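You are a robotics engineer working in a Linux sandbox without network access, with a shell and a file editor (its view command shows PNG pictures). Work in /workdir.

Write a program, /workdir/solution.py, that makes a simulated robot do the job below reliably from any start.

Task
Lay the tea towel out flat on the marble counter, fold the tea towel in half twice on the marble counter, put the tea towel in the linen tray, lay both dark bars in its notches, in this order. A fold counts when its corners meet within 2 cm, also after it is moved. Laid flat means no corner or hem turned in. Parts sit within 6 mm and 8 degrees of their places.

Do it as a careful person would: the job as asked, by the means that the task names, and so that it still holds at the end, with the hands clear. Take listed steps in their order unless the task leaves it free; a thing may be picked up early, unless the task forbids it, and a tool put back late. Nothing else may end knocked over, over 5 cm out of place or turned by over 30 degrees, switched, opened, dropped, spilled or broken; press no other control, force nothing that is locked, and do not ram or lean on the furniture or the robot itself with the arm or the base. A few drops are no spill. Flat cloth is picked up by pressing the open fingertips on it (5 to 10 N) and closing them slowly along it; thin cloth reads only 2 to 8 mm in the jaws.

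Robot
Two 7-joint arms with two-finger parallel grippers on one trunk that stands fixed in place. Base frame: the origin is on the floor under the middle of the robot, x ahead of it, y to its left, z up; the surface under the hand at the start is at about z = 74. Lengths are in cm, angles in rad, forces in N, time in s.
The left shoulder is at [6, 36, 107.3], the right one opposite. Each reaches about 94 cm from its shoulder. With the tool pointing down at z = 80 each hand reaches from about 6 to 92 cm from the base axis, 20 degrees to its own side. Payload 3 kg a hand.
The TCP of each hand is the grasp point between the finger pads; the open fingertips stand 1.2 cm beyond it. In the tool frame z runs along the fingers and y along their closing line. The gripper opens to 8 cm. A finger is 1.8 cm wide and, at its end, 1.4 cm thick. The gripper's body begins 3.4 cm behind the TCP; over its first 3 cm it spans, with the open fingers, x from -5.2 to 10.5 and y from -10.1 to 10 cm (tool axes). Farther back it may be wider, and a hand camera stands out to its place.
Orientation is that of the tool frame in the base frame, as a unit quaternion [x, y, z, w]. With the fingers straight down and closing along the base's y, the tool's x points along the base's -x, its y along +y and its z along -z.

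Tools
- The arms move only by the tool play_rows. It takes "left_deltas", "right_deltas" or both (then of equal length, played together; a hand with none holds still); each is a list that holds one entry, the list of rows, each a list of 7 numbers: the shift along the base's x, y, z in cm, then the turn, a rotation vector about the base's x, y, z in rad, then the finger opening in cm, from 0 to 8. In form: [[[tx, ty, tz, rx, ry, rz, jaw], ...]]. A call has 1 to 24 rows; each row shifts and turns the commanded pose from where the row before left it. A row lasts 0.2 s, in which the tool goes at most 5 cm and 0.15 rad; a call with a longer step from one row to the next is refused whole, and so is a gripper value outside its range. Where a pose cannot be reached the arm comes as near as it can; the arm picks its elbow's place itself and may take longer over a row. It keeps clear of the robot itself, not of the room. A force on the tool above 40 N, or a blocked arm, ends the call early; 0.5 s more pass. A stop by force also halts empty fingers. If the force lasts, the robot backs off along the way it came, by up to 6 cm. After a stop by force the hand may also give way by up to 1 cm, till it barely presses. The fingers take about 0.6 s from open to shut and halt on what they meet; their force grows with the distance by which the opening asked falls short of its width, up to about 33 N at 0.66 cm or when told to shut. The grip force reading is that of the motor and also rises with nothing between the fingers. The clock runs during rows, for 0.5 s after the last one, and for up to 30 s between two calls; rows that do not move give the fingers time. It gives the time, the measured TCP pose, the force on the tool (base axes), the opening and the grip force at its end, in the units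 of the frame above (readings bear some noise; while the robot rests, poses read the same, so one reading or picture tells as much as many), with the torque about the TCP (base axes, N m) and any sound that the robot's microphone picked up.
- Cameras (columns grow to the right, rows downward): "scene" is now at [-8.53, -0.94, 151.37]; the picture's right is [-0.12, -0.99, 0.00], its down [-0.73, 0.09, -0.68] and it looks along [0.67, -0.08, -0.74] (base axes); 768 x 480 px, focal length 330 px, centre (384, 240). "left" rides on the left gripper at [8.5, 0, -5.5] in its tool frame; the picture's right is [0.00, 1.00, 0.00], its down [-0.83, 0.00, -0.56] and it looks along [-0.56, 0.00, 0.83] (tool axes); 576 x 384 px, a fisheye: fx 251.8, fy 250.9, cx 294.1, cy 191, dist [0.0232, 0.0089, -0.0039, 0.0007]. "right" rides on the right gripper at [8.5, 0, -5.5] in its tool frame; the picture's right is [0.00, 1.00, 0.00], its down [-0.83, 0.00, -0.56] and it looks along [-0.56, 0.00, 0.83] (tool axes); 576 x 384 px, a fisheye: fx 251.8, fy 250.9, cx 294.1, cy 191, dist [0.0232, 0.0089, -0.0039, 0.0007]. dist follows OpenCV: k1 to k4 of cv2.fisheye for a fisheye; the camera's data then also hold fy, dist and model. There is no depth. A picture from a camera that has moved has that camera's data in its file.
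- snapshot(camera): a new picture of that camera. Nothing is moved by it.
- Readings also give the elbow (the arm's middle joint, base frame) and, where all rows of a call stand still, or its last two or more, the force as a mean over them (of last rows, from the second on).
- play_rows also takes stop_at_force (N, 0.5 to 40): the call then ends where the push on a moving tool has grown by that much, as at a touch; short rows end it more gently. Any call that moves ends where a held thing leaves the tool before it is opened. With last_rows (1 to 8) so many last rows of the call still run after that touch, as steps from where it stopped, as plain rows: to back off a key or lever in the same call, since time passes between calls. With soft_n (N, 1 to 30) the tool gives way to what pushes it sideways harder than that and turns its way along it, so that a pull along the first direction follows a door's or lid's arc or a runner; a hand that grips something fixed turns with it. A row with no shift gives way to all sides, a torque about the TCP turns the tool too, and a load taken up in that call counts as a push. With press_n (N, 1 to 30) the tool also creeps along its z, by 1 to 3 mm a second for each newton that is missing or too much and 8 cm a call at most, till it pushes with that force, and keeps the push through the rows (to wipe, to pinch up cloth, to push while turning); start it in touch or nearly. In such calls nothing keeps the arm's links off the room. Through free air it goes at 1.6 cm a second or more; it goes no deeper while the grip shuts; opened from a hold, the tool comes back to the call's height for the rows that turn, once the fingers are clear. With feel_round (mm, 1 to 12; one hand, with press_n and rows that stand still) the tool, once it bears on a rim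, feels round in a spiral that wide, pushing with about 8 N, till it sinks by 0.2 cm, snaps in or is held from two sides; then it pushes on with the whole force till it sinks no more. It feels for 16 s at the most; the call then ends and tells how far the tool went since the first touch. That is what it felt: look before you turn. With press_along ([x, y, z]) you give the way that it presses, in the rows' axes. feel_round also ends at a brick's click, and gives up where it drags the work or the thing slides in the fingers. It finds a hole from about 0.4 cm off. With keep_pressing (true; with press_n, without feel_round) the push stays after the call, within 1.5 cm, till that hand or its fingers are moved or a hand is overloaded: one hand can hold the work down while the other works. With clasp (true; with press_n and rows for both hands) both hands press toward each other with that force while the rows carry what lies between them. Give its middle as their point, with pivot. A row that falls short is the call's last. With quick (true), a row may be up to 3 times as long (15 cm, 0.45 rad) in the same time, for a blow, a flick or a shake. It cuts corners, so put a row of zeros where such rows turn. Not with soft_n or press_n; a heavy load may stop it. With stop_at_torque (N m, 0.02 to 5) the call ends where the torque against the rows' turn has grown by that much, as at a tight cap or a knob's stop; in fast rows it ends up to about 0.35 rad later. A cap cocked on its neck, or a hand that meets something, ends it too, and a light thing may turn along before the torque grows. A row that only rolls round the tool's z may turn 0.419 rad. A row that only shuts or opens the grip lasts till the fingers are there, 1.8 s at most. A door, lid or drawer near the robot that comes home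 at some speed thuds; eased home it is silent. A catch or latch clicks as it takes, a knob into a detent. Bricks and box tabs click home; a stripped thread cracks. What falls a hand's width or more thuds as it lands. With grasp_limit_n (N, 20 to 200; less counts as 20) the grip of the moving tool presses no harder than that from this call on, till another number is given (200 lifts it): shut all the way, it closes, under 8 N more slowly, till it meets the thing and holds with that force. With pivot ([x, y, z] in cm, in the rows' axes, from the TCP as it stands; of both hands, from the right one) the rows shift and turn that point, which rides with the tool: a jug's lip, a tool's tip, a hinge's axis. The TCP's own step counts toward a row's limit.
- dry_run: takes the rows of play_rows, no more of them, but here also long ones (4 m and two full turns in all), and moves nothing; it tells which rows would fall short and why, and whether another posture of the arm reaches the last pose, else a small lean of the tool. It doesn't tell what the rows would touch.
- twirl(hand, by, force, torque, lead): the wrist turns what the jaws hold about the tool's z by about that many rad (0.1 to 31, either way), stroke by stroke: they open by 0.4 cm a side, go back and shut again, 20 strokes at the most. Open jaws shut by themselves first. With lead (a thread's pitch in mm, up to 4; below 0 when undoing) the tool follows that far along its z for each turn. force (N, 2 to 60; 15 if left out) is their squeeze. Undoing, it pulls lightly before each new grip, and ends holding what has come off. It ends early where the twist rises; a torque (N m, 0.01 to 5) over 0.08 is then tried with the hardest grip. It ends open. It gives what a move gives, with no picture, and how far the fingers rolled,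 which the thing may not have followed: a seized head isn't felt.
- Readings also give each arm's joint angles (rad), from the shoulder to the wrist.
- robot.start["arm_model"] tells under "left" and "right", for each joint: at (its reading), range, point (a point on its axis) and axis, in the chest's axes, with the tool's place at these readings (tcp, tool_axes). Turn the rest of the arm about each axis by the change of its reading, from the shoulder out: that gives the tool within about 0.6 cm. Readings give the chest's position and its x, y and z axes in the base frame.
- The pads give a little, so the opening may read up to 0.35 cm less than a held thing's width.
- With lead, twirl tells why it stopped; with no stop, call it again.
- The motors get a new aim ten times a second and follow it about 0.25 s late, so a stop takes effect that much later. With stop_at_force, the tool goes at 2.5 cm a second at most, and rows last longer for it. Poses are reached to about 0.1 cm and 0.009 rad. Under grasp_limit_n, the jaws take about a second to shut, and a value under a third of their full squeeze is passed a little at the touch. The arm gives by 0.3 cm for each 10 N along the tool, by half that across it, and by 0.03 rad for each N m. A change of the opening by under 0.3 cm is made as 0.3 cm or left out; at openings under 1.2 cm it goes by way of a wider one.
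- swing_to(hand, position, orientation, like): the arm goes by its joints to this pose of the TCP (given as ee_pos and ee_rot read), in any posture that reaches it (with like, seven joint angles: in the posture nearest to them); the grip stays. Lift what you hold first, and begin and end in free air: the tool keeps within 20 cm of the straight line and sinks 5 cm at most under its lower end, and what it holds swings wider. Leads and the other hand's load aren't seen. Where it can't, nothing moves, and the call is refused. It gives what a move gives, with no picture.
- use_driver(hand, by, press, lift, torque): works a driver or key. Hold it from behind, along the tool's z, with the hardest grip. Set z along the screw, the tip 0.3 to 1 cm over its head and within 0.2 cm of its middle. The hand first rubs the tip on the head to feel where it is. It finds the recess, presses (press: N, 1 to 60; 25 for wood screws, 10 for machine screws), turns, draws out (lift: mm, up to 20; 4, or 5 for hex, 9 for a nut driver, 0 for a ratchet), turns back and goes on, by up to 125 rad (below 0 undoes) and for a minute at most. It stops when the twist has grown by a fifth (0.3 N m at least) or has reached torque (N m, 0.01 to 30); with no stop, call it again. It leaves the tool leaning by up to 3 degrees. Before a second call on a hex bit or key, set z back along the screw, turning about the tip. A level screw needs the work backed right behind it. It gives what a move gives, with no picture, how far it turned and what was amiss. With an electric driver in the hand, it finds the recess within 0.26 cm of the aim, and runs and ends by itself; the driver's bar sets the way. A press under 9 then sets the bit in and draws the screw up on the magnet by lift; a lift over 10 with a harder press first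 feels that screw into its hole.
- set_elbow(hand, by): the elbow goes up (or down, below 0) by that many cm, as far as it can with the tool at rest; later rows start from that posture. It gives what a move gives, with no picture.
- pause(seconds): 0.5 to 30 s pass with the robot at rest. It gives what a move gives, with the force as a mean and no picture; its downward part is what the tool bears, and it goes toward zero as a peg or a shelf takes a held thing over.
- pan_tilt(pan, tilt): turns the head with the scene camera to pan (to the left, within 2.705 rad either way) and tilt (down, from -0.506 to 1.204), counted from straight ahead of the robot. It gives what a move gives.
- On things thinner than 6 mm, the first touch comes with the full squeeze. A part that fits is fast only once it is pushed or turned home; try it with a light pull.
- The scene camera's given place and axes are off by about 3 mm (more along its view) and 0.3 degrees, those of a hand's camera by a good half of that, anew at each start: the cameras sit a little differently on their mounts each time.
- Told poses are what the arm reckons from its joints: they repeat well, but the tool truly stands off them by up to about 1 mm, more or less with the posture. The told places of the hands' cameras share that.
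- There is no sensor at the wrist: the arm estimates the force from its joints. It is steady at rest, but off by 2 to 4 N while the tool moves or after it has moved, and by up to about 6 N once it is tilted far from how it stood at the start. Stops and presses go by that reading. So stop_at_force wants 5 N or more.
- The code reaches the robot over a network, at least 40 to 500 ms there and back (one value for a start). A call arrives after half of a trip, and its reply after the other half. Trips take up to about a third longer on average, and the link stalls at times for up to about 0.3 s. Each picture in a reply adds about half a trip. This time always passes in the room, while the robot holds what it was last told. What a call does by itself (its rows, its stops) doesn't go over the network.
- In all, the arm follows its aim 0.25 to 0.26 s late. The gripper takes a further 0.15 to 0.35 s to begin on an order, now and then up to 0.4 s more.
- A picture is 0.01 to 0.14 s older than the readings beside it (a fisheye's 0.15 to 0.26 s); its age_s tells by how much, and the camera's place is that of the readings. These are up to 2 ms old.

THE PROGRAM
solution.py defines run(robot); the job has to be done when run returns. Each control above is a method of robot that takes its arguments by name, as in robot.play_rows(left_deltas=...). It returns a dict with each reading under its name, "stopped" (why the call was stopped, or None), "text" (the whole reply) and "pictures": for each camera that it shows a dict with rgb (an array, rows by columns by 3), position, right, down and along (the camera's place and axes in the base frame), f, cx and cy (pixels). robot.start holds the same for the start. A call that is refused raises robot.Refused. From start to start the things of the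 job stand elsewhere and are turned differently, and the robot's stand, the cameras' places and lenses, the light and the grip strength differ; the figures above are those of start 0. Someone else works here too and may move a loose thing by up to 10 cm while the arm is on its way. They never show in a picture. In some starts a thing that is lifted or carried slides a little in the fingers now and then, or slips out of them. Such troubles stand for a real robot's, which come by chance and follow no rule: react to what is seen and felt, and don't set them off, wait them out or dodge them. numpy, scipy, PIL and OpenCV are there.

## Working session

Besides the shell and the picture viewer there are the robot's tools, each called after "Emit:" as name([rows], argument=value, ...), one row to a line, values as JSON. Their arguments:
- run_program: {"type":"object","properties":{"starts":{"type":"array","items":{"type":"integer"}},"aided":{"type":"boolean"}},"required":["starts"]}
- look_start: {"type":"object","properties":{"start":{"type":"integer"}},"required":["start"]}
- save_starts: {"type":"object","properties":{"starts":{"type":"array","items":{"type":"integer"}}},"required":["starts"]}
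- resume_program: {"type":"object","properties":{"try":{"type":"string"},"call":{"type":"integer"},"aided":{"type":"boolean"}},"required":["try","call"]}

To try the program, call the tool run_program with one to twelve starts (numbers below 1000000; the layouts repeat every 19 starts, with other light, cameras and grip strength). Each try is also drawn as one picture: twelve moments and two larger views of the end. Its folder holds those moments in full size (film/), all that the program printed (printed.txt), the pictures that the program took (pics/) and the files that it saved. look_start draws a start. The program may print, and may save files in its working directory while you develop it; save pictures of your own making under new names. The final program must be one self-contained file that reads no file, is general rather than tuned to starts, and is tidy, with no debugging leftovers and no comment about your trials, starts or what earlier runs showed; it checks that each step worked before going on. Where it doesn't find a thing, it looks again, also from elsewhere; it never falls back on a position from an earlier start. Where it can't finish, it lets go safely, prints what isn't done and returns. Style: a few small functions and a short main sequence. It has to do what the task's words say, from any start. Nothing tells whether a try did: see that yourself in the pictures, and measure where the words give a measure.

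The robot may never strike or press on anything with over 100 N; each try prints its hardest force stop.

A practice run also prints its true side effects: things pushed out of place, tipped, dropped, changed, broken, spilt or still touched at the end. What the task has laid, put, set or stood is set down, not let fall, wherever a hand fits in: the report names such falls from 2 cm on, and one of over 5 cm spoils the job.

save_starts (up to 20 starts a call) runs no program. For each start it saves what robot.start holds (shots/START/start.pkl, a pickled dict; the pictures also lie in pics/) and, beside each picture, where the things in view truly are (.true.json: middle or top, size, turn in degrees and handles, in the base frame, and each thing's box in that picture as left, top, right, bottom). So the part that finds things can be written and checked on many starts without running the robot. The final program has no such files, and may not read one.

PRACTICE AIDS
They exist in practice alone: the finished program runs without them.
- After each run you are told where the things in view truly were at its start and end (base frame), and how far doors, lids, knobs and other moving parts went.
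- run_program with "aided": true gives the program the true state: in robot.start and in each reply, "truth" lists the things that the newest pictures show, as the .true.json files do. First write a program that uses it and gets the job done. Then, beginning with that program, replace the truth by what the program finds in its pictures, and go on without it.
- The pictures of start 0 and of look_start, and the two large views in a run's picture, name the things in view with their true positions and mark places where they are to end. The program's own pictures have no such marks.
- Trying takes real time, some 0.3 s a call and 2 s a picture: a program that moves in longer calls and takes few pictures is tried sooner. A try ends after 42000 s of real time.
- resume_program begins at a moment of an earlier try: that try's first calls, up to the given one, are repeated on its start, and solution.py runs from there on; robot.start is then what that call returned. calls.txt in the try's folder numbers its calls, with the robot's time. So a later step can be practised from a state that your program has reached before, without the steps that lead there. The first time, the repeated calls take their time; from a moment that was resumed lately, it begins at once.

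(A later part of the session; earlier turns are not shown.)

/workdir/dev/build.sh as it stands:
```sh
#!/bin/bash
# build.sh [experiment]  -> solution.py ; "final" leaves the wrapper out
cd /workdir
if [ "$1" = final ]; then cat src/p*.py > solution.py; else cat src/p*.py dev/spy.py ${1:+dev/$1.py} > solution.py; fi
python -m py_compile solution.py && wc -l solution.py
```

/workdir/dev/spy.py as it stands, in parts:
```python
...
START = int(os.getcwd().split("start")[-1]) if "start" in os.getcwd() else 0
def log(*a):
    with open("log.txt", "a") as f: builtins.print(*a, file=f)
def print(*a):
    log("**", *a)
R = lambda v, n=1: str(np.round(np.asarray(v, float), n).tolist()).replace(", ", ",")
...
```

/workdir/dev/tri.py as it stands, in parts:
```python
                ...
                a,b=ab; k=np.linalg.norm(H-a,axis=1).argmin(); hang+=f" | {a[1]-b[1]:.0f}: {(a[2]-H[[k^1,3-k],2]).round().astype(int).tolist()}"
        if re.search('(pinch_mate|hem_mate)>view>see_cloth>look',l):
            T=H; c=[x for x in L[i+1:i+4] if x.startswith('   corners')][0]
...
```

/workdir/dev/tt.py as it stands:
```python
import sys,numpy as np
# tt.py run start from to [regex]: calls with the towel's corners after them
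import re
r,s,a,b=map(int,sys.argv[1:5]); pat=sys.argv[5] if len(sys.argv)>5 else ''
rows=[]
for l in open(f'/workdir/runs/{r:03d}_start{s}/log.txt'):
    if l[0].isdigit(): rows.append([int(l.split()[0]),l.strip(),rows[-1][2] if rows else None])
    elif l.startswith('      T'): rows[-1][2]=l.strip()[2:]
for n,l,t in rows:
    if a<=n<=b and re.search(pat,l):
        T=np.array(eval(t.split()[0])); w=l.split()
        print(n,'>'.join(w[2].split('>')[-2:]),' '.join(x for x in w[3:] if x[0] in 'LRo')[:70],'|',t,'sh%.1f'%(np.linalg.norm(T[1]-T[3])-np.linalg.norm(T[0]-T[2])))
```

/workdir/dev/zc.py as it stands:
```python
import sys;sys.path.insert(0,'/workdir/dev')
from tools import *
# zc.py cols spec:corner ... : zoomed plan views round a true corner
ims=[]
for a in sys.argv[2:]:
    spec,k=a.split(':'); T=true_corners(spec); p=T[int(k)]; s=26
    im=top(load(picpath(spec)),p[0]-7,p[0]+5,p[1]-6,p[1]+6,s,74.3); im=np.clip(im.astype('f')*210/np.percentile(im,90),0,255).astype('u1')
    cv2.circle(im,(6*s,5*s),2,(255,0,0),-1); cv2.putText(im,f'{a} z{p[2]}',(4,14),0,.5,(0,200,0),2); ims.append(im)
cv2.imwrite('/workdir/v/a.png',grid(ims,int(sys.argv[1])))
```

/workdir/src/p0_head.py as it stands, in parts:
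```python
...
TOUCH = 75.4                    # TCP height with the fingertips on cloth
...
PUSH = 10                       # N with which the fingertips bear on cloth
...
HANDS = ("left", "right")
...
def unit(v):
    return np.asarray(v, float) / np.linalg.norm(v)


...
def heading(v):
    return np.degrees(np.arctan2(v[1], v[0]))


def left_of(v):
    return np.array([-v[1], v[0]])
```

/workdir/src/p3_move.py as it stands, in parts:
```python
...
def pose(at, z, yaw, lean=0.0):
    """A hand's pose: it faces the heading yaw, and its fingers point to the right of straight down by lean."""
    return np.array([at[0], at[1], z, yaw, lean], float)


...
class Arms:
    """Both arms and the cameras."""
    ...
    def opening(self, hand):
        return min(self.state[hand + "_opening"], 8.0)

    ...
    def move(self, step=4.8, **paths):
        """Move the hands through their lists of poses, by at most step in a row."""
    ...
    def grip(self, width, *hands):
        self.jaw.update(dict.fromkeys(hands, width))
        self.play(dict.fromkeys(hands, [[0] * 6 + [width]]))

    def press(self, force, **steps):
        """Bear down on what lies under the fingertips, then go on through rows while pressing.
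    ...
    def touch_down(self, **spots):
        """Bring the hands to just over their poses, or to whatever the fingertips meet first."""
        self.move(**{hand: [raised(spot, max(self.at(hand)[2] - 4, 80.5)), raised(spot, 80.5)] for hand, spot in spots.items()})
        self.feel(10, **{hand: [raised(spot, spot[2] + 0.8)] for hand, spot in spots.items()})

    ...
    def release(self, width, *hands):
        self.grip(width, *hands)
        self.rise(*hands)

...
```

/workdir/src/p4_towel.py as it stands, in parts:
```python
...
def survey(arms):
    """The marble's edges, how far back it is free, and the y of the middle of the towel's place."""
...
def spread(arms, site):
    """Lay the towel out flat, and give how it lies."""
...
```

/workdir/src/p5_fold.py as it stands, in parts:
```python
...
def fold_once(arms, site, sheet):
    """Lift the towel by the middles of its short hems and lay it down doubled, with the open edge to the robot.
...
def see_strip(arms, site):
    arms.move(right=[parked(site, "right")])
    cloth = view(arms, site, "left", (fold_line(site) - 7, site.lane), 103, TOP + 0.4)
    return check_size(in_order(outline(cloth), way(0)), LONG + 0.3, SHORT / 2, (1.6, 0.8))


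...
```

View /workdir/v/a.png

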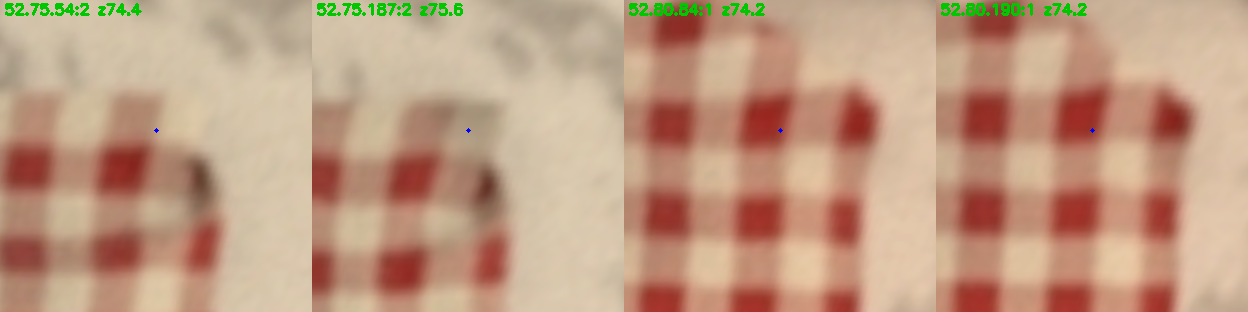

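```bash
cd /workdir; cat > dev/tips.py <<'E'
import sys,glob,re,numpy as np
# per try: the sequence of tip defects on near-flat sheets, and the tail pinches
for d in sorted(sum((glob.glob(f'runs/{int(r):03d}_start*') for r in sys.argv[1:]),[])):
    if not glob.glob(d+'/log.txt'): continue
    out='';bad=False;T=None
    L=open(d+'/log.txt').read().split('\n')
    for i,l in enumerate(L):
        if l.startswith('      T'): T=np.array(eval(l.split()[1]))
        if re.search('pinch_tip>pinch>grip',l) and 'pinch_tail' in l:
            p=np.array(eval(re.search(r' R(\[[^]]*\])',l).group(1)))
            if L[i+1].startswith('      T'): T=np.array(eval(L[i+1].split()[1]))
            k=np.linalg.norm(T-p,axis=1).argmin(); out+=f' tail(c{k} {l.split()[-1]} {(T[k]-p).round(1).tolist()})'.replace(', ',',')
        if 'lay_flat>release>grip' in l: out+=' LAY'
        if 'smooth>' in l and not out.endswith('SM'): out+=' SM'
        m=re.search(r'fit_sheet U (\S+) std (\S+) flaw (\S+) tips (\S+)',l)
        if m and float(m.group(2))<0.11:
            t=np.array(eval(m.group(4))); out+=f' U{m.group(1)}'+''.join(f'[{"NL NR FR FL".split()[k]}{t[k]}]' for k in range(4) if t[k]>0.6)
        if 'fold_once' in l: break
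    print(d[5:].replace('_start','.'),out)
E
python dev/tips.py 44 45 46 47 50 52 | cut -c1-260
```

```text
044.100  LAY U0.77 SM LAY
044.101  LAY
044.102  LAY U0.86 SM U0.55 U0.56 SM U0.63 U0.65 SM
044.104  LAY U2.87[FL0.9] SM U2.43[NL0.7][FL1.0] U2.48[NL0.7][FL1.0] SM U1.09
044.105  LAY U1.36 SM U1.25 U1.21 SM U1.54[NR0.8] U1.20[NR0.7] SM
044.106  LAY U1.04 SM U1.15 LAY U2.16[NL0.8] SM U1.00
045.11  tail(c2 o0.36 [1.4,0.0,-0.2]) tail(c1 o0.58 [-1.5,-0.1,0.6]) LAY U1.41
045.13  tail(c2 o0.33 [1.4,0.3,-1.9]) tail(c1 o0.3 [1.1,0.0,0.0]) LAY U2.00[FR1.7]
045.16  tail(c2 o0.64 [-1.7,-1.6,-0.7]) tail(c2 o0.6 [0.7,-0.2,-0.7])
045.2  tail(c2 o0.4 [2.5,-1.2,-1.3]) LAY U1.63
045.29  tail(c1 o0.22 [0.2,-1.4,-1.8]) tail(c3 o0.0 [0.8,-5.2,-1.5]) tail(c3 o0.22 [0.3,0.0,-1.3]) tail(c0 o0.25 [-1.3,-1.1,-1.3]) LAY U1.41[FL1.2]
045.43  tail(c0 o0.48 [0.4,-0.1,-1.1]) tail(c1 o0.25 [-0.6,0.1,-1.2]) LAY tail(c0 o0.7 [-1.0,-2.1,-0.6]) LAY tail(c0 o0.56 [-2.6,-0.1,0.1])
046.19  tail(c2 o0.44 [-3.0,-0.7,-0.4]) LAY U1.95 SM U0.63
046.20  tail(c2 o0.53 [-2.5,-2.4,-0.3]) LAY U0.84
046.22  tail(c2 o0.76 [-1.9,-1.3,-1.1]) tail(c1 o0.37 [-0.9,-0.2,-0.8]) tail(c1 o0.67 [-0.9,-0.2,-1.4]) tail(c1 o0.41 [-8.9,4.7,0.6])
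046.25  tail(c2 o0.19 [-2.5,-3.2,-1.3]) LAY U1.96[FR0.7] SM U0.60
046.27  tail(c2 o0.66 [-2.1,-2.3,-0.8]) LAY U1.13 SM U0.66
046.28  tail(c2 o0.24 [-2.7,-2.8,-1.4]) LAY U1.84[FL0.9] SM U1.62 SM U1.46 SM U1.49 SM U1.43 tail(c2 o0.0 [0.6,-1.4,-1.3]) tail(c2 o0.46 [0.3,-0.1,-1.4]) tail(c2 o0.3 [-0.2,-1.8,-1.7])
046.31  tail(c2 o0.24 [-2.4,-0.1,-0.1]) LAY U0.55
046.33  tail(c2 o0.47 [1.6,0.1,-1.0]) tail(c1 o0.89 [-1.1,-0.3,0.1]) LAY U3.58 SM U0.61
047.38  tail(c2 o0.55 [-2.8,-2.5,-1.3]) tail(c1 o0.31 [0.7,0.0,0.0]) LAY tail(c1 o1.06 [0.5,0.0,0.0]) LAY tail(c1 o0.29 [1.9,0.0,-1.0]) tail(c1 o0.66 [-1.8,-0.2,0.5]) tail(c2 o0.28 [1.7,0.0,1.3]) LAY U1.34[NR0.9] SM U0.92
047.39  tail(c2 o0.49 [-2.8,-2.9,-0.7]) LAY U3.00[NL0.8][NR1.1][FR1.3] SM U0.65 U0.63
047.41  tail(c2 o0.55 [-2.2,-1.6,1.0]) LAY U0.66
047.42  tail(c2 o0.14 [-2.3,-2.6,-1.3]) tail(c2 o0.5 [-3.5,-0.7,-1.1]) LAY U0.71
047.45  tail(c2 o0.7 [-2.6,-2.9,-1.2]) LAY U0.79
047.47  tail(c2 o0.26 [-2.0,-1.1,0.8]) tail(c1 o0.72 [4.2,-0.3,-1.3]) tail(c1 o0.37 [1.0,-0.1,-0.9]) tail(c1 o0.23 [4.5,3.1,-1.2]) tail(c1 o0.28 [4.1,-0.5,-1.2]) LAY tail(c2 o0.53 [-0.9,-0.2,1.0])
047.48  tail(c2 o0.47 [-0.9,-0.1,1.1]) LAY U0.68
047.51  tail(c2 o0.55 [-2.4,-0.7,-0.5]) LAY U1.33 SM U1.04
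047.52  tail(c2 o0.57 [-1.6,-1.9,-0.1]) LAY U1.64 SM U0.64
047.53  tail(c2 o0.17 [-1.5,-1.6,-0.1]) tail(c2 o0.0 [-1.4,1.2,-0.8]) tail(c2 o0.0 [-1.3,0.7,-1.6]) tail(c2 o0.0 [-1.4,2.1,-2.4]) tail(c3 o0.27 [0.3,-0.3,1.5]) tail(c0 o0.24 [-5.8,1.2,-1.3]) LAY U0.75
047.55  tail(c2 o0.17 [-2.5,-3.3,-1.4]) LAY U0.74
047.56  tail(c2 o0.56 [-1.6,-2.7,-1.3]) LAY U0.58
050.57  tail(c2 o0.57 [2.9,-0.1,-1.2]) LAY U1.03
050.58  tail(c2 o0.19 [-1.9,-0.1,-0.9]) LAY U5.23[NL1.7] SM U1.30[FR1.1] U1.56[NR0.7][FR0.9] SM U0.54
050.59  tail(c2 o0.32 [1.8,0.0,-1.3]) LAY U0.75
050.60  tail(c2 o0.17 [-1.8,-2.5,-1.2]) LAY U0.97
050.61  tail(c2 o0.47 [-2.4,-0.5,-0.2]) tail(c2 o0.0 [-1.2,12.0,-1.1]) tail(c2 o0.74 [-1.5,11.3,-1.3]) tail(c2 o0.59 [-3.3,0.1,-0.2]) tail(c1 o0.25 [2.3,0.2,-1.2]) tail(c2 o0.19 [-0.2,0.0,0.6]) tail(c2 o0.53 [0.5,-0.2,-1.2])
050.62  tail(c2 o0.59 [-2.7,-0.2,-1.3]) LAY U1.16 SM U0.67
050.63  tail(c2 o0.41 [1.1,0.1,-0.8]) LAY U1.27 SM U0.71
050.65  tail(c0 o0.36 [-2.9,0.1,-1.3]) tail(c3 o0.24 [2.1,-0.2,-0.3]) LAY U0.78
050.67  tail(c2 o0.48 [-1.3,-2.1,-1.3]) LAY U0.83
050.68  tail(c2 o0.54 [0.5,-0.1,-1.2]) LAY U0.68
050.70  tail(c2 o0.2 [1.6,-1.4,1.2]) LAY U1.06
050.72  tail(c2 o0.53 [-3.1,-0.7,-1.4]) LAY U0.67
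052.64  tail(c2 o0.56 [-2.7,-2.9,-1.0]) LAY U0.79
052.66  tail(c2 o0.53 [-2.7,-2.4,-1.4]) LAY U0.42 U0.60
052.69  tail(c2 o0.56 [-1.6,0.2,-0.7]) LAY U0.76
052.71  tail(c2 o0.45 [-2.6,0.1,-0.2]) LAY U0.85
052.73  tail(c2 o0.82 [-0.8,0.2,-1.2]) LAY U0.67
052.74  tail(c2 o0.48 [-2.3,-0.2,-0.7]) LAY U0.91
052.75  tail(c2 o0.49 [1.3,-0.1,-1.2]) LAY U2.68[FR1.5] SM U2.51[FR1.6] LAY U3.51[FR1.6] SM U2.95[FR1.6] LAY U2.83[FR1.6] tail(c2 o0.29 [1.9,0.0,0.3]) LAY U1.93[FR1.1] SM
052.76  tail(c2 o0.12 [-2.6,-2.8,-1.4]) LAY U0.67
052.77  tail(c2 o0.79 [-2.4,-0.3,0.0]) LAY U2.67[NL1.0] SM U0.53
052.78  tail(c2 o0.54 [-2.3,-0.4,-0.4]) tail(c1 o0.24 [-0.3,0.0,-1.1]) LAY U1.87 SM U1.13
052.79  tail(c2 o0.0 [-2.7,-3.4,-1.3]) tail(c2 o0.31 [-2.2,-1.4,-1.3]) LAY U0.70
052.80  tail(c2 o0.6 [-3.0,-2.8,-1.1]) tail(c1 o0.27 [-2.3,-0.1,-1.3]) LAY U4.06[FR1.2] SM U3.04[FR0.8] tail(c1 o0.33 [-2.0,0.0,-1.3]) LAY U4.34[FR1.4] SM
```

```bash
cd /workdir; grep -E ">look (left|right)" runs/052_start80/log.txt | cut -d' ' -f1,3,4 | sed 's/spread>//; s/spread_by_corner>//; s/>view>see_cloth>look//' | sed -n 5,22p | tr '\n' ';'; echo; python dev/tt.py 52 80 10 62 | cut -c1-170 | grep -E "grip|look|rest"; python dev/zc.py 4 52.80.12:1 52.80.37:1 52.80.42:1 52.80.54:1
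```

```text
12 overview left;15 <genexpr>>look left;24 pinch_tail right;37 pinch_mate right;42 overview left;45 <genexpr>>look left;54 pinch_tail right;67 pinch_mate right;69 pinch_mate>look right;84 overview left;97 overview left;109 spread_by_hem>look left;110 spread_by_hem>look right;124 overview left;132 <genexpr>>look left;143 overview left;151 <genexpr>>look left;160 pinch_tail right;
12 see_cloth>look  | [[49.2,35.2,74.1],[64.2,30.4,74.1],[74.0,45.8,74.1],[70.2,41.0,75.1]] 0.23 80.2 sh-14.7
15 >look  | [[49.2,35.2,74.1],[64.2,30.4,74.1],[74.0,45.8,74.1],[70.2,41.0,75.1]] 0.23 80.2 sh-14.7
19 pinch>grip L[51.8,35.4,75.4] o0.69 | [[50.6,36.1,74.2],[64.2,30.4,74.1],[74.0,45.8,74.1],[70.2,41.0,75.1]] 0.22 80.3 sh-13.1
21 trail>rest  | [[53.1,-13.0,134.5],[51.9,-10.7,96.3],[59.9,-13.3,82.5],[53.7,-9.4,103.4]] 0.08 136.0 sh-45.0
24 see_cloth>look  | [[53.2,41.2,100.2],[50.4,26.9,74.1],[55.8,7.9,74.4],[56.2,32.4,74.1]] 0.27 101.1 sh-34.2
29 pinch>grip R[59.4,10.5,75.5] o0.6 | [[53.1,41.2,100.2],[50.5,26.8,74.2],[56.4,7.7,74.4],[56.2,32.3,74.1]] 0.27 101.1 sh-34.5
34 release>grip R[70.2,-8.3,84.1] o3.99 | [[70.2,41.7,83.2],[56.9,4.9,75.7],[76.2,-7.1,74.1],[47.0,24.3,74.2]] 0.47 84.1 sh-28.2
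37 see_cloth>look  | [[70.2,41.7,83.2],[56.9,4.9,75.7],[76.2,-7.1,74.1],[47.0,24.3,74.2]] 0.47 84.1 sh-28.2
38 release>grip L[70.2,40.8,83.9] o3.95 | [[68.9,44.3,74.1],[56.9,4.9,75.7],[76.2,-7.1,74.1],[47.0,24.3,74.2]] 0.49 76.5 sh-30.1
42 see_cloth>look  | [[68.9,44.3,74.1],[56.9,4.9,75.7],[76.2,-7.1,74.1],[47.0,24.3,74.2]] 0.49 76.5 sh-30.1
45 >look  | [[68.9,44.3,74.1],[56.9,4.9,75.7],[76.2,-7.1,74.1],[47.0,24.3,74.2]] 0.49 76.5 sh-30.1
49 pinch>grip L[49.5,24.1,75.4] o0.49 | [[68.9,44.4,74.1],[56.6,5.4,75.7],[75.8,-7.0,74.1],[49.1,24.7,75.6]] 0.48 76.5 sh-31.2
51 trail>rest  | [[47.5,-9.5,100.4],[52.8,-14.2,80.0],[54.0,-20.4,92.8],[53.1,-12.6,135.2]] 0.12 135.2 sh40.4
54 see_cloth>look  | [[50.3,38.7,74.5],[52.7,5.0,74.1],[52.8,16.1,74.4],[53.3,41.4,100.8]] 0.31 100.8 sh22.4
59 pinch>grip R[55.5,7.4,75.4] o0.27 | [[50.3,38.7,74.5],[53.2,7.3,74.1],[52.7,16.0,74.2],[53.3,41.5,100.9]] 0.3 100.9 sh20.6
```

View /workdir/v/a.png

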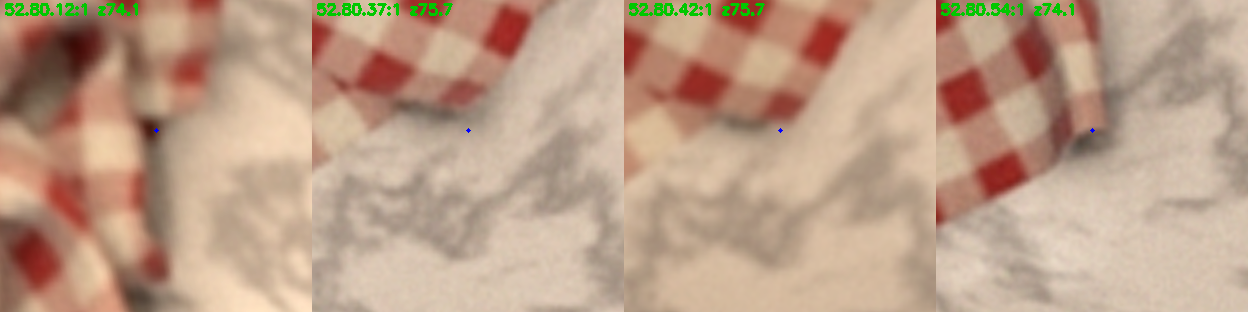

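```bash
cd /workdir; python dev/story.py 47 30 42 56 | cut -c1-500;  python dev/story.py 50 30 61 | cut -c1-700; ls -d runs/*_start{4,23,42,61,80,99} 2>/dev/null; f() { grep -E "(pinch_mate>view|overview|pinch_tail).*look" runs/$1/log.txt | cut -d' ' -f1 | tr '\n' ' '; echo; }; f 047_start42; f 050_start61; f 052_start75; f 047_start56; ls runs/047_start42/pics | wc -l; ls keep
```

```text
s42 [0] 19:Lc0(2,0.25) ~ 29tail:Rc2(4,0.14) △ 49:Lc3(1,0.47) ~ 59tail:Rc2(3,0.5) △ 73:Rc2(1,0.25) LAY U0.71@84(0.99) F1 89:L0.47R0.43 strip97=1.5,1.0 F2 101:L0.72 pack112=1.9 pack119=2.5 pack126=3.1 CLAMP tray144=2.9
s56 [840] 19:Lc0(2,0.23) ~ 29tail:Rc2(3,0.56) △ 43:Rc1(1,0.22) LAY U0.58@54(0.99) F1 59:L0.36R0.52 strip67=1.3,1.3 F2 71:L0.23 strip78=1.3,1.0 F2 82:L0.61 strip89=0.4,1.0 F2 93:L0.7 pack104=1.8 pack112=2.5 CLAMP tray130=1.3 {towel is out of shape} FLAP FETCH 150:Rc2(13,0.95) {towel has to come back to its } 165:Lc3(6,0.5) ~ 175tail:Rc3(1,0.31) △ 189:Rc0(2,0.79) LAY !190: the held thing left t {stopped in row 3 (right hand):} 203:Lc0(2,0.23) ~ 213tail:Rc2(6,0.18) △ FLAP !234: the held thing left 
s61 [512] 19:Lc0(2,0.25) ~ 29tail:Rc2(3,0.47) △ 49:Lc3(2,0.25) ~ 59tail:Rc2(13,0.0) 63tail:Rc2(12,0.74) △ 83:Lc0(2,0.25) ~ 93tail:Rc2(3,0.59) △ 113:Lc3(2,0.25) ~ 123tail:Rc1(2,0.25) △ 143:Lc0(2,0.0) 147:Lc0(1,0.25) ~ 157tail:Rc2(0,0.19) △ FLAP 179:Lc0(4,0.19) ~ 189tail:Rc2(1,0.53) △ {towel is not laid flat}
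runs/004_start4
runs/014_start4
runs/042_start4
runs/047_start42
runs/050_start61
runs/052_start80
12 24 37 42 54 67 84 
12 24 37 42 54 71 76 88 101 106 118 131 136 152 165 170 174 184 
12 24 37 54 67 99 112 140 157 170 187 
12 24 37 54 135 138 142 145 158 170 183 196 208 221 226 230 241 257 269 282 299 
52
044_start100
044_start101
044_start102
044_start104
044_start105
044_start106
045_start11
045_start13
045_start16
045_start2
045_start29
045_start43
046_start19
046_start20
046_start22
046_start25
046_start27
046_start28
046_start31
046_start33
047_start38
047_start39
047_start41
047_start42
047_start45
047_start47
047_start48
047_start51
047_start52
047_start53
047_start55
047_start56
050_start57
050_start58
050_start59
050_start60
050_start61
050_start62
050_start63
050_start65
050_start67
050_start68
050_start70
050_start72
052_start64
052_start66
052_start69
052_start71
052_start73
052_start74
052_start75
052_start76
052_start77
052_start78
052_start79
052_start80
```

```bash
cd /workdir; python dev/zc.py 5 47.42.37:1 47.42.67:1 47.42.84:1 50.61.37:1 50.61.71:1 50.61.101:1 50.61.165:1 50.61.184:1 52.75.12:2 52.75.24:2 52.75.37:2 52.75.157:2 47.56.24:2 45.13.84:1 50.58.54:2 2>&1 | tail -1
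```

```text
ValueError: 84 is not in list
```

View /workdir/v/a.png

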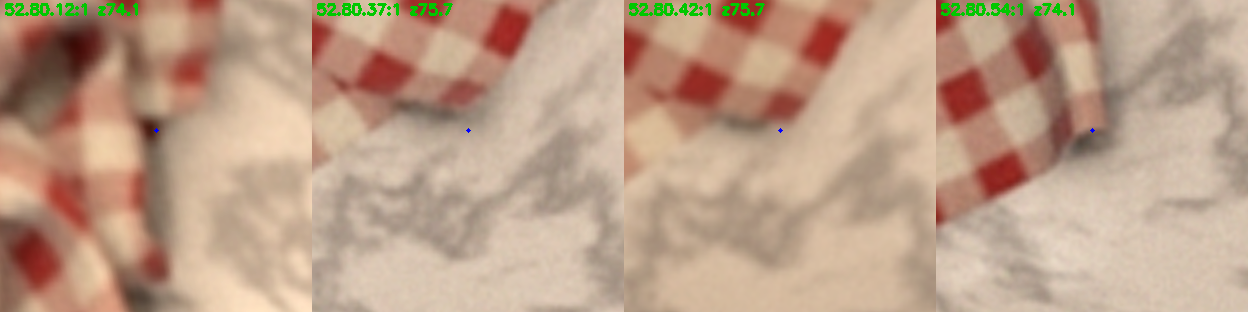

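```bash
cd /workdir; n=$(grep -E "overview.*look" runs/045_start13/log.txt | cut -d' ' -f1 | tail -1); python dev/zc.py 5 47.42.37:1 47.42.67:1 47.42.84:1 50.61.37:1 50.61.71:1 50.61.101:1 50.61.165:1 50.61.184:1 52.75.12:2 52.75.24:2 52.75.37:2 52.75.157:2 47.56.24:2 45.13.$n:1 50.58.54:2 2>&1 | tail -1
```

```text
(no output)
```

View /workdir/v/a.png

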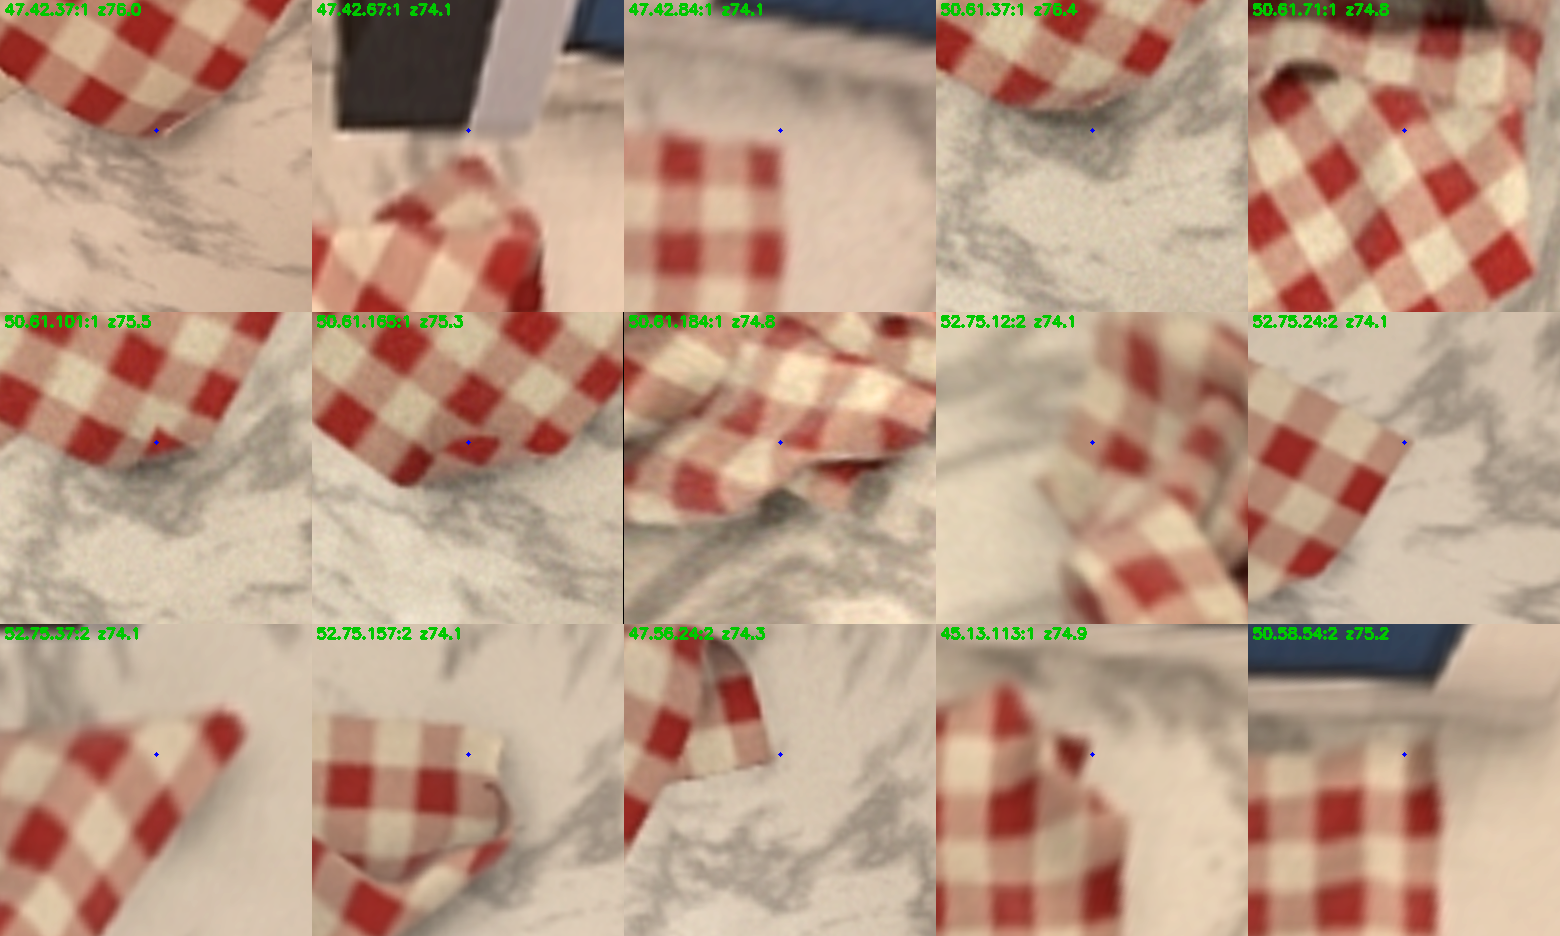

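```bash
cd /workdir; cat > dev/f7.py <<'E'
TRIES, ROUNDS = 1, 5
#        outer face, width, tilt at the start, tilt at the end
V = {"G": (-1.5, 4.8, 2.0, 4.5), "H": (-1.5, 6.3, 1.8, 4.5), "I": (-1.5, 4.0, 2.4, 4.5)}
def TT(robot): return np.array([t for t in robot.truth if t["name"] == "tea towel"][0]["own_corners"])
def trial(robot):
    arms = Arms(robot); site = survey(arms)
    try:
        sheet = spread(arms, site); near = set(np.argsort(TT(robot)[:, 0])[:2].tolist()); fold_once(arms, site, sheet)
    except Trouble as trouble:
        return print("Not done:", trouble)
    S = {"left": 1, "right": -1}
    for n in range(3):
        name = "GHI"[(START + n) % 3]; outer, w, tilt, tilt1 = V[name]
        try:
            try: strip = see_strip(arms, site)
            except Trouble: return print("bad strip")
            T = TT(robot); K = {"left": np.argsort(T[:, 1])[2:], "right": np.argsort(T[:, 1])[:2]}
            start = {h: near + 8.5 * unit(far - near) for h, (near, far) in zip(HANDS, (strip[[0, 3]], strip[[1, 2]]))}
            across = left_of(unit(strip[1] - strip[0])); inward = {h: -S[h] * left_of(across) for h in HANDS}
            at = lambda h, d, z, t=0: pose(start[h] + d * inward[h], z, heading(across), S[h] * t)
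            arms.jaw.update(left=w, right=w)
            arms.move(**{h: [at(h, outer + w / 2, 88, tilt)] for h in HANDS})
            arms.touch_down(**{h: at(h, outer + w / 2, TOUCH + 0.06 * tilt, tilt) for h in HANDS})
            widths, step = np.linspace(w, 1.4, round((w - 1.4) / 0.6) + 1, retstep=True)
            tilts = np.radians(1 / np.linspace(1 / tilt, 1 / tilt1, len(widths)))
            arms.press(PUSH, **{h: [[*inward[h] * -step / 2, 0, *(-S[h] * t * across), 0, j] for j, t in zip(widths[1:], np.diff(tilts))] for h in HANDS})
            arms.grip(0, *HANDS); o = [arms.opening(h) for h in HANDS]; G = TT(robot)
            d = {h: (arms.at(h)[:2] - start[h]) @ inward[h] for h in HANDS}
            with suppress(Trouble): arms.move(step=2.5, **{h: [at(h, d[h] + 3, 80), at(h, d[h] + 5, 84)] for h in HANDS})
            U = TT(robot)
            for i, h in enumerate(HANDS):
                k = sorted(K[h].tolist(), key=lambda i: i in near); log(f"   V {name} {'low' if S[h] * (T[k[0], 1] - T[k[1], 1]) > 0 else 'top'} n{n} {h[0]} out {S[h] * (T[k[0], 1] - T[k[1], 1]):.1f} o {o[i]} {arms.opening(h)} z {R(U[k, 2] - 74)} puck {R(G[k, 0] - T[k, 0])} d {d[h]:.1f}")
            with suppress(Trouble): arms.move(step=2, **{h: [at(h, d[h] + 3, 80), at(h, d[h] - 1, 76.6)] for h in HANDS})
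            arms.release(7, *HANDS)
        except Trouble as trouble:
            return print("Not done:", trouble)
E
dev/build.sh f7
```

```text
1351 solution.py
```

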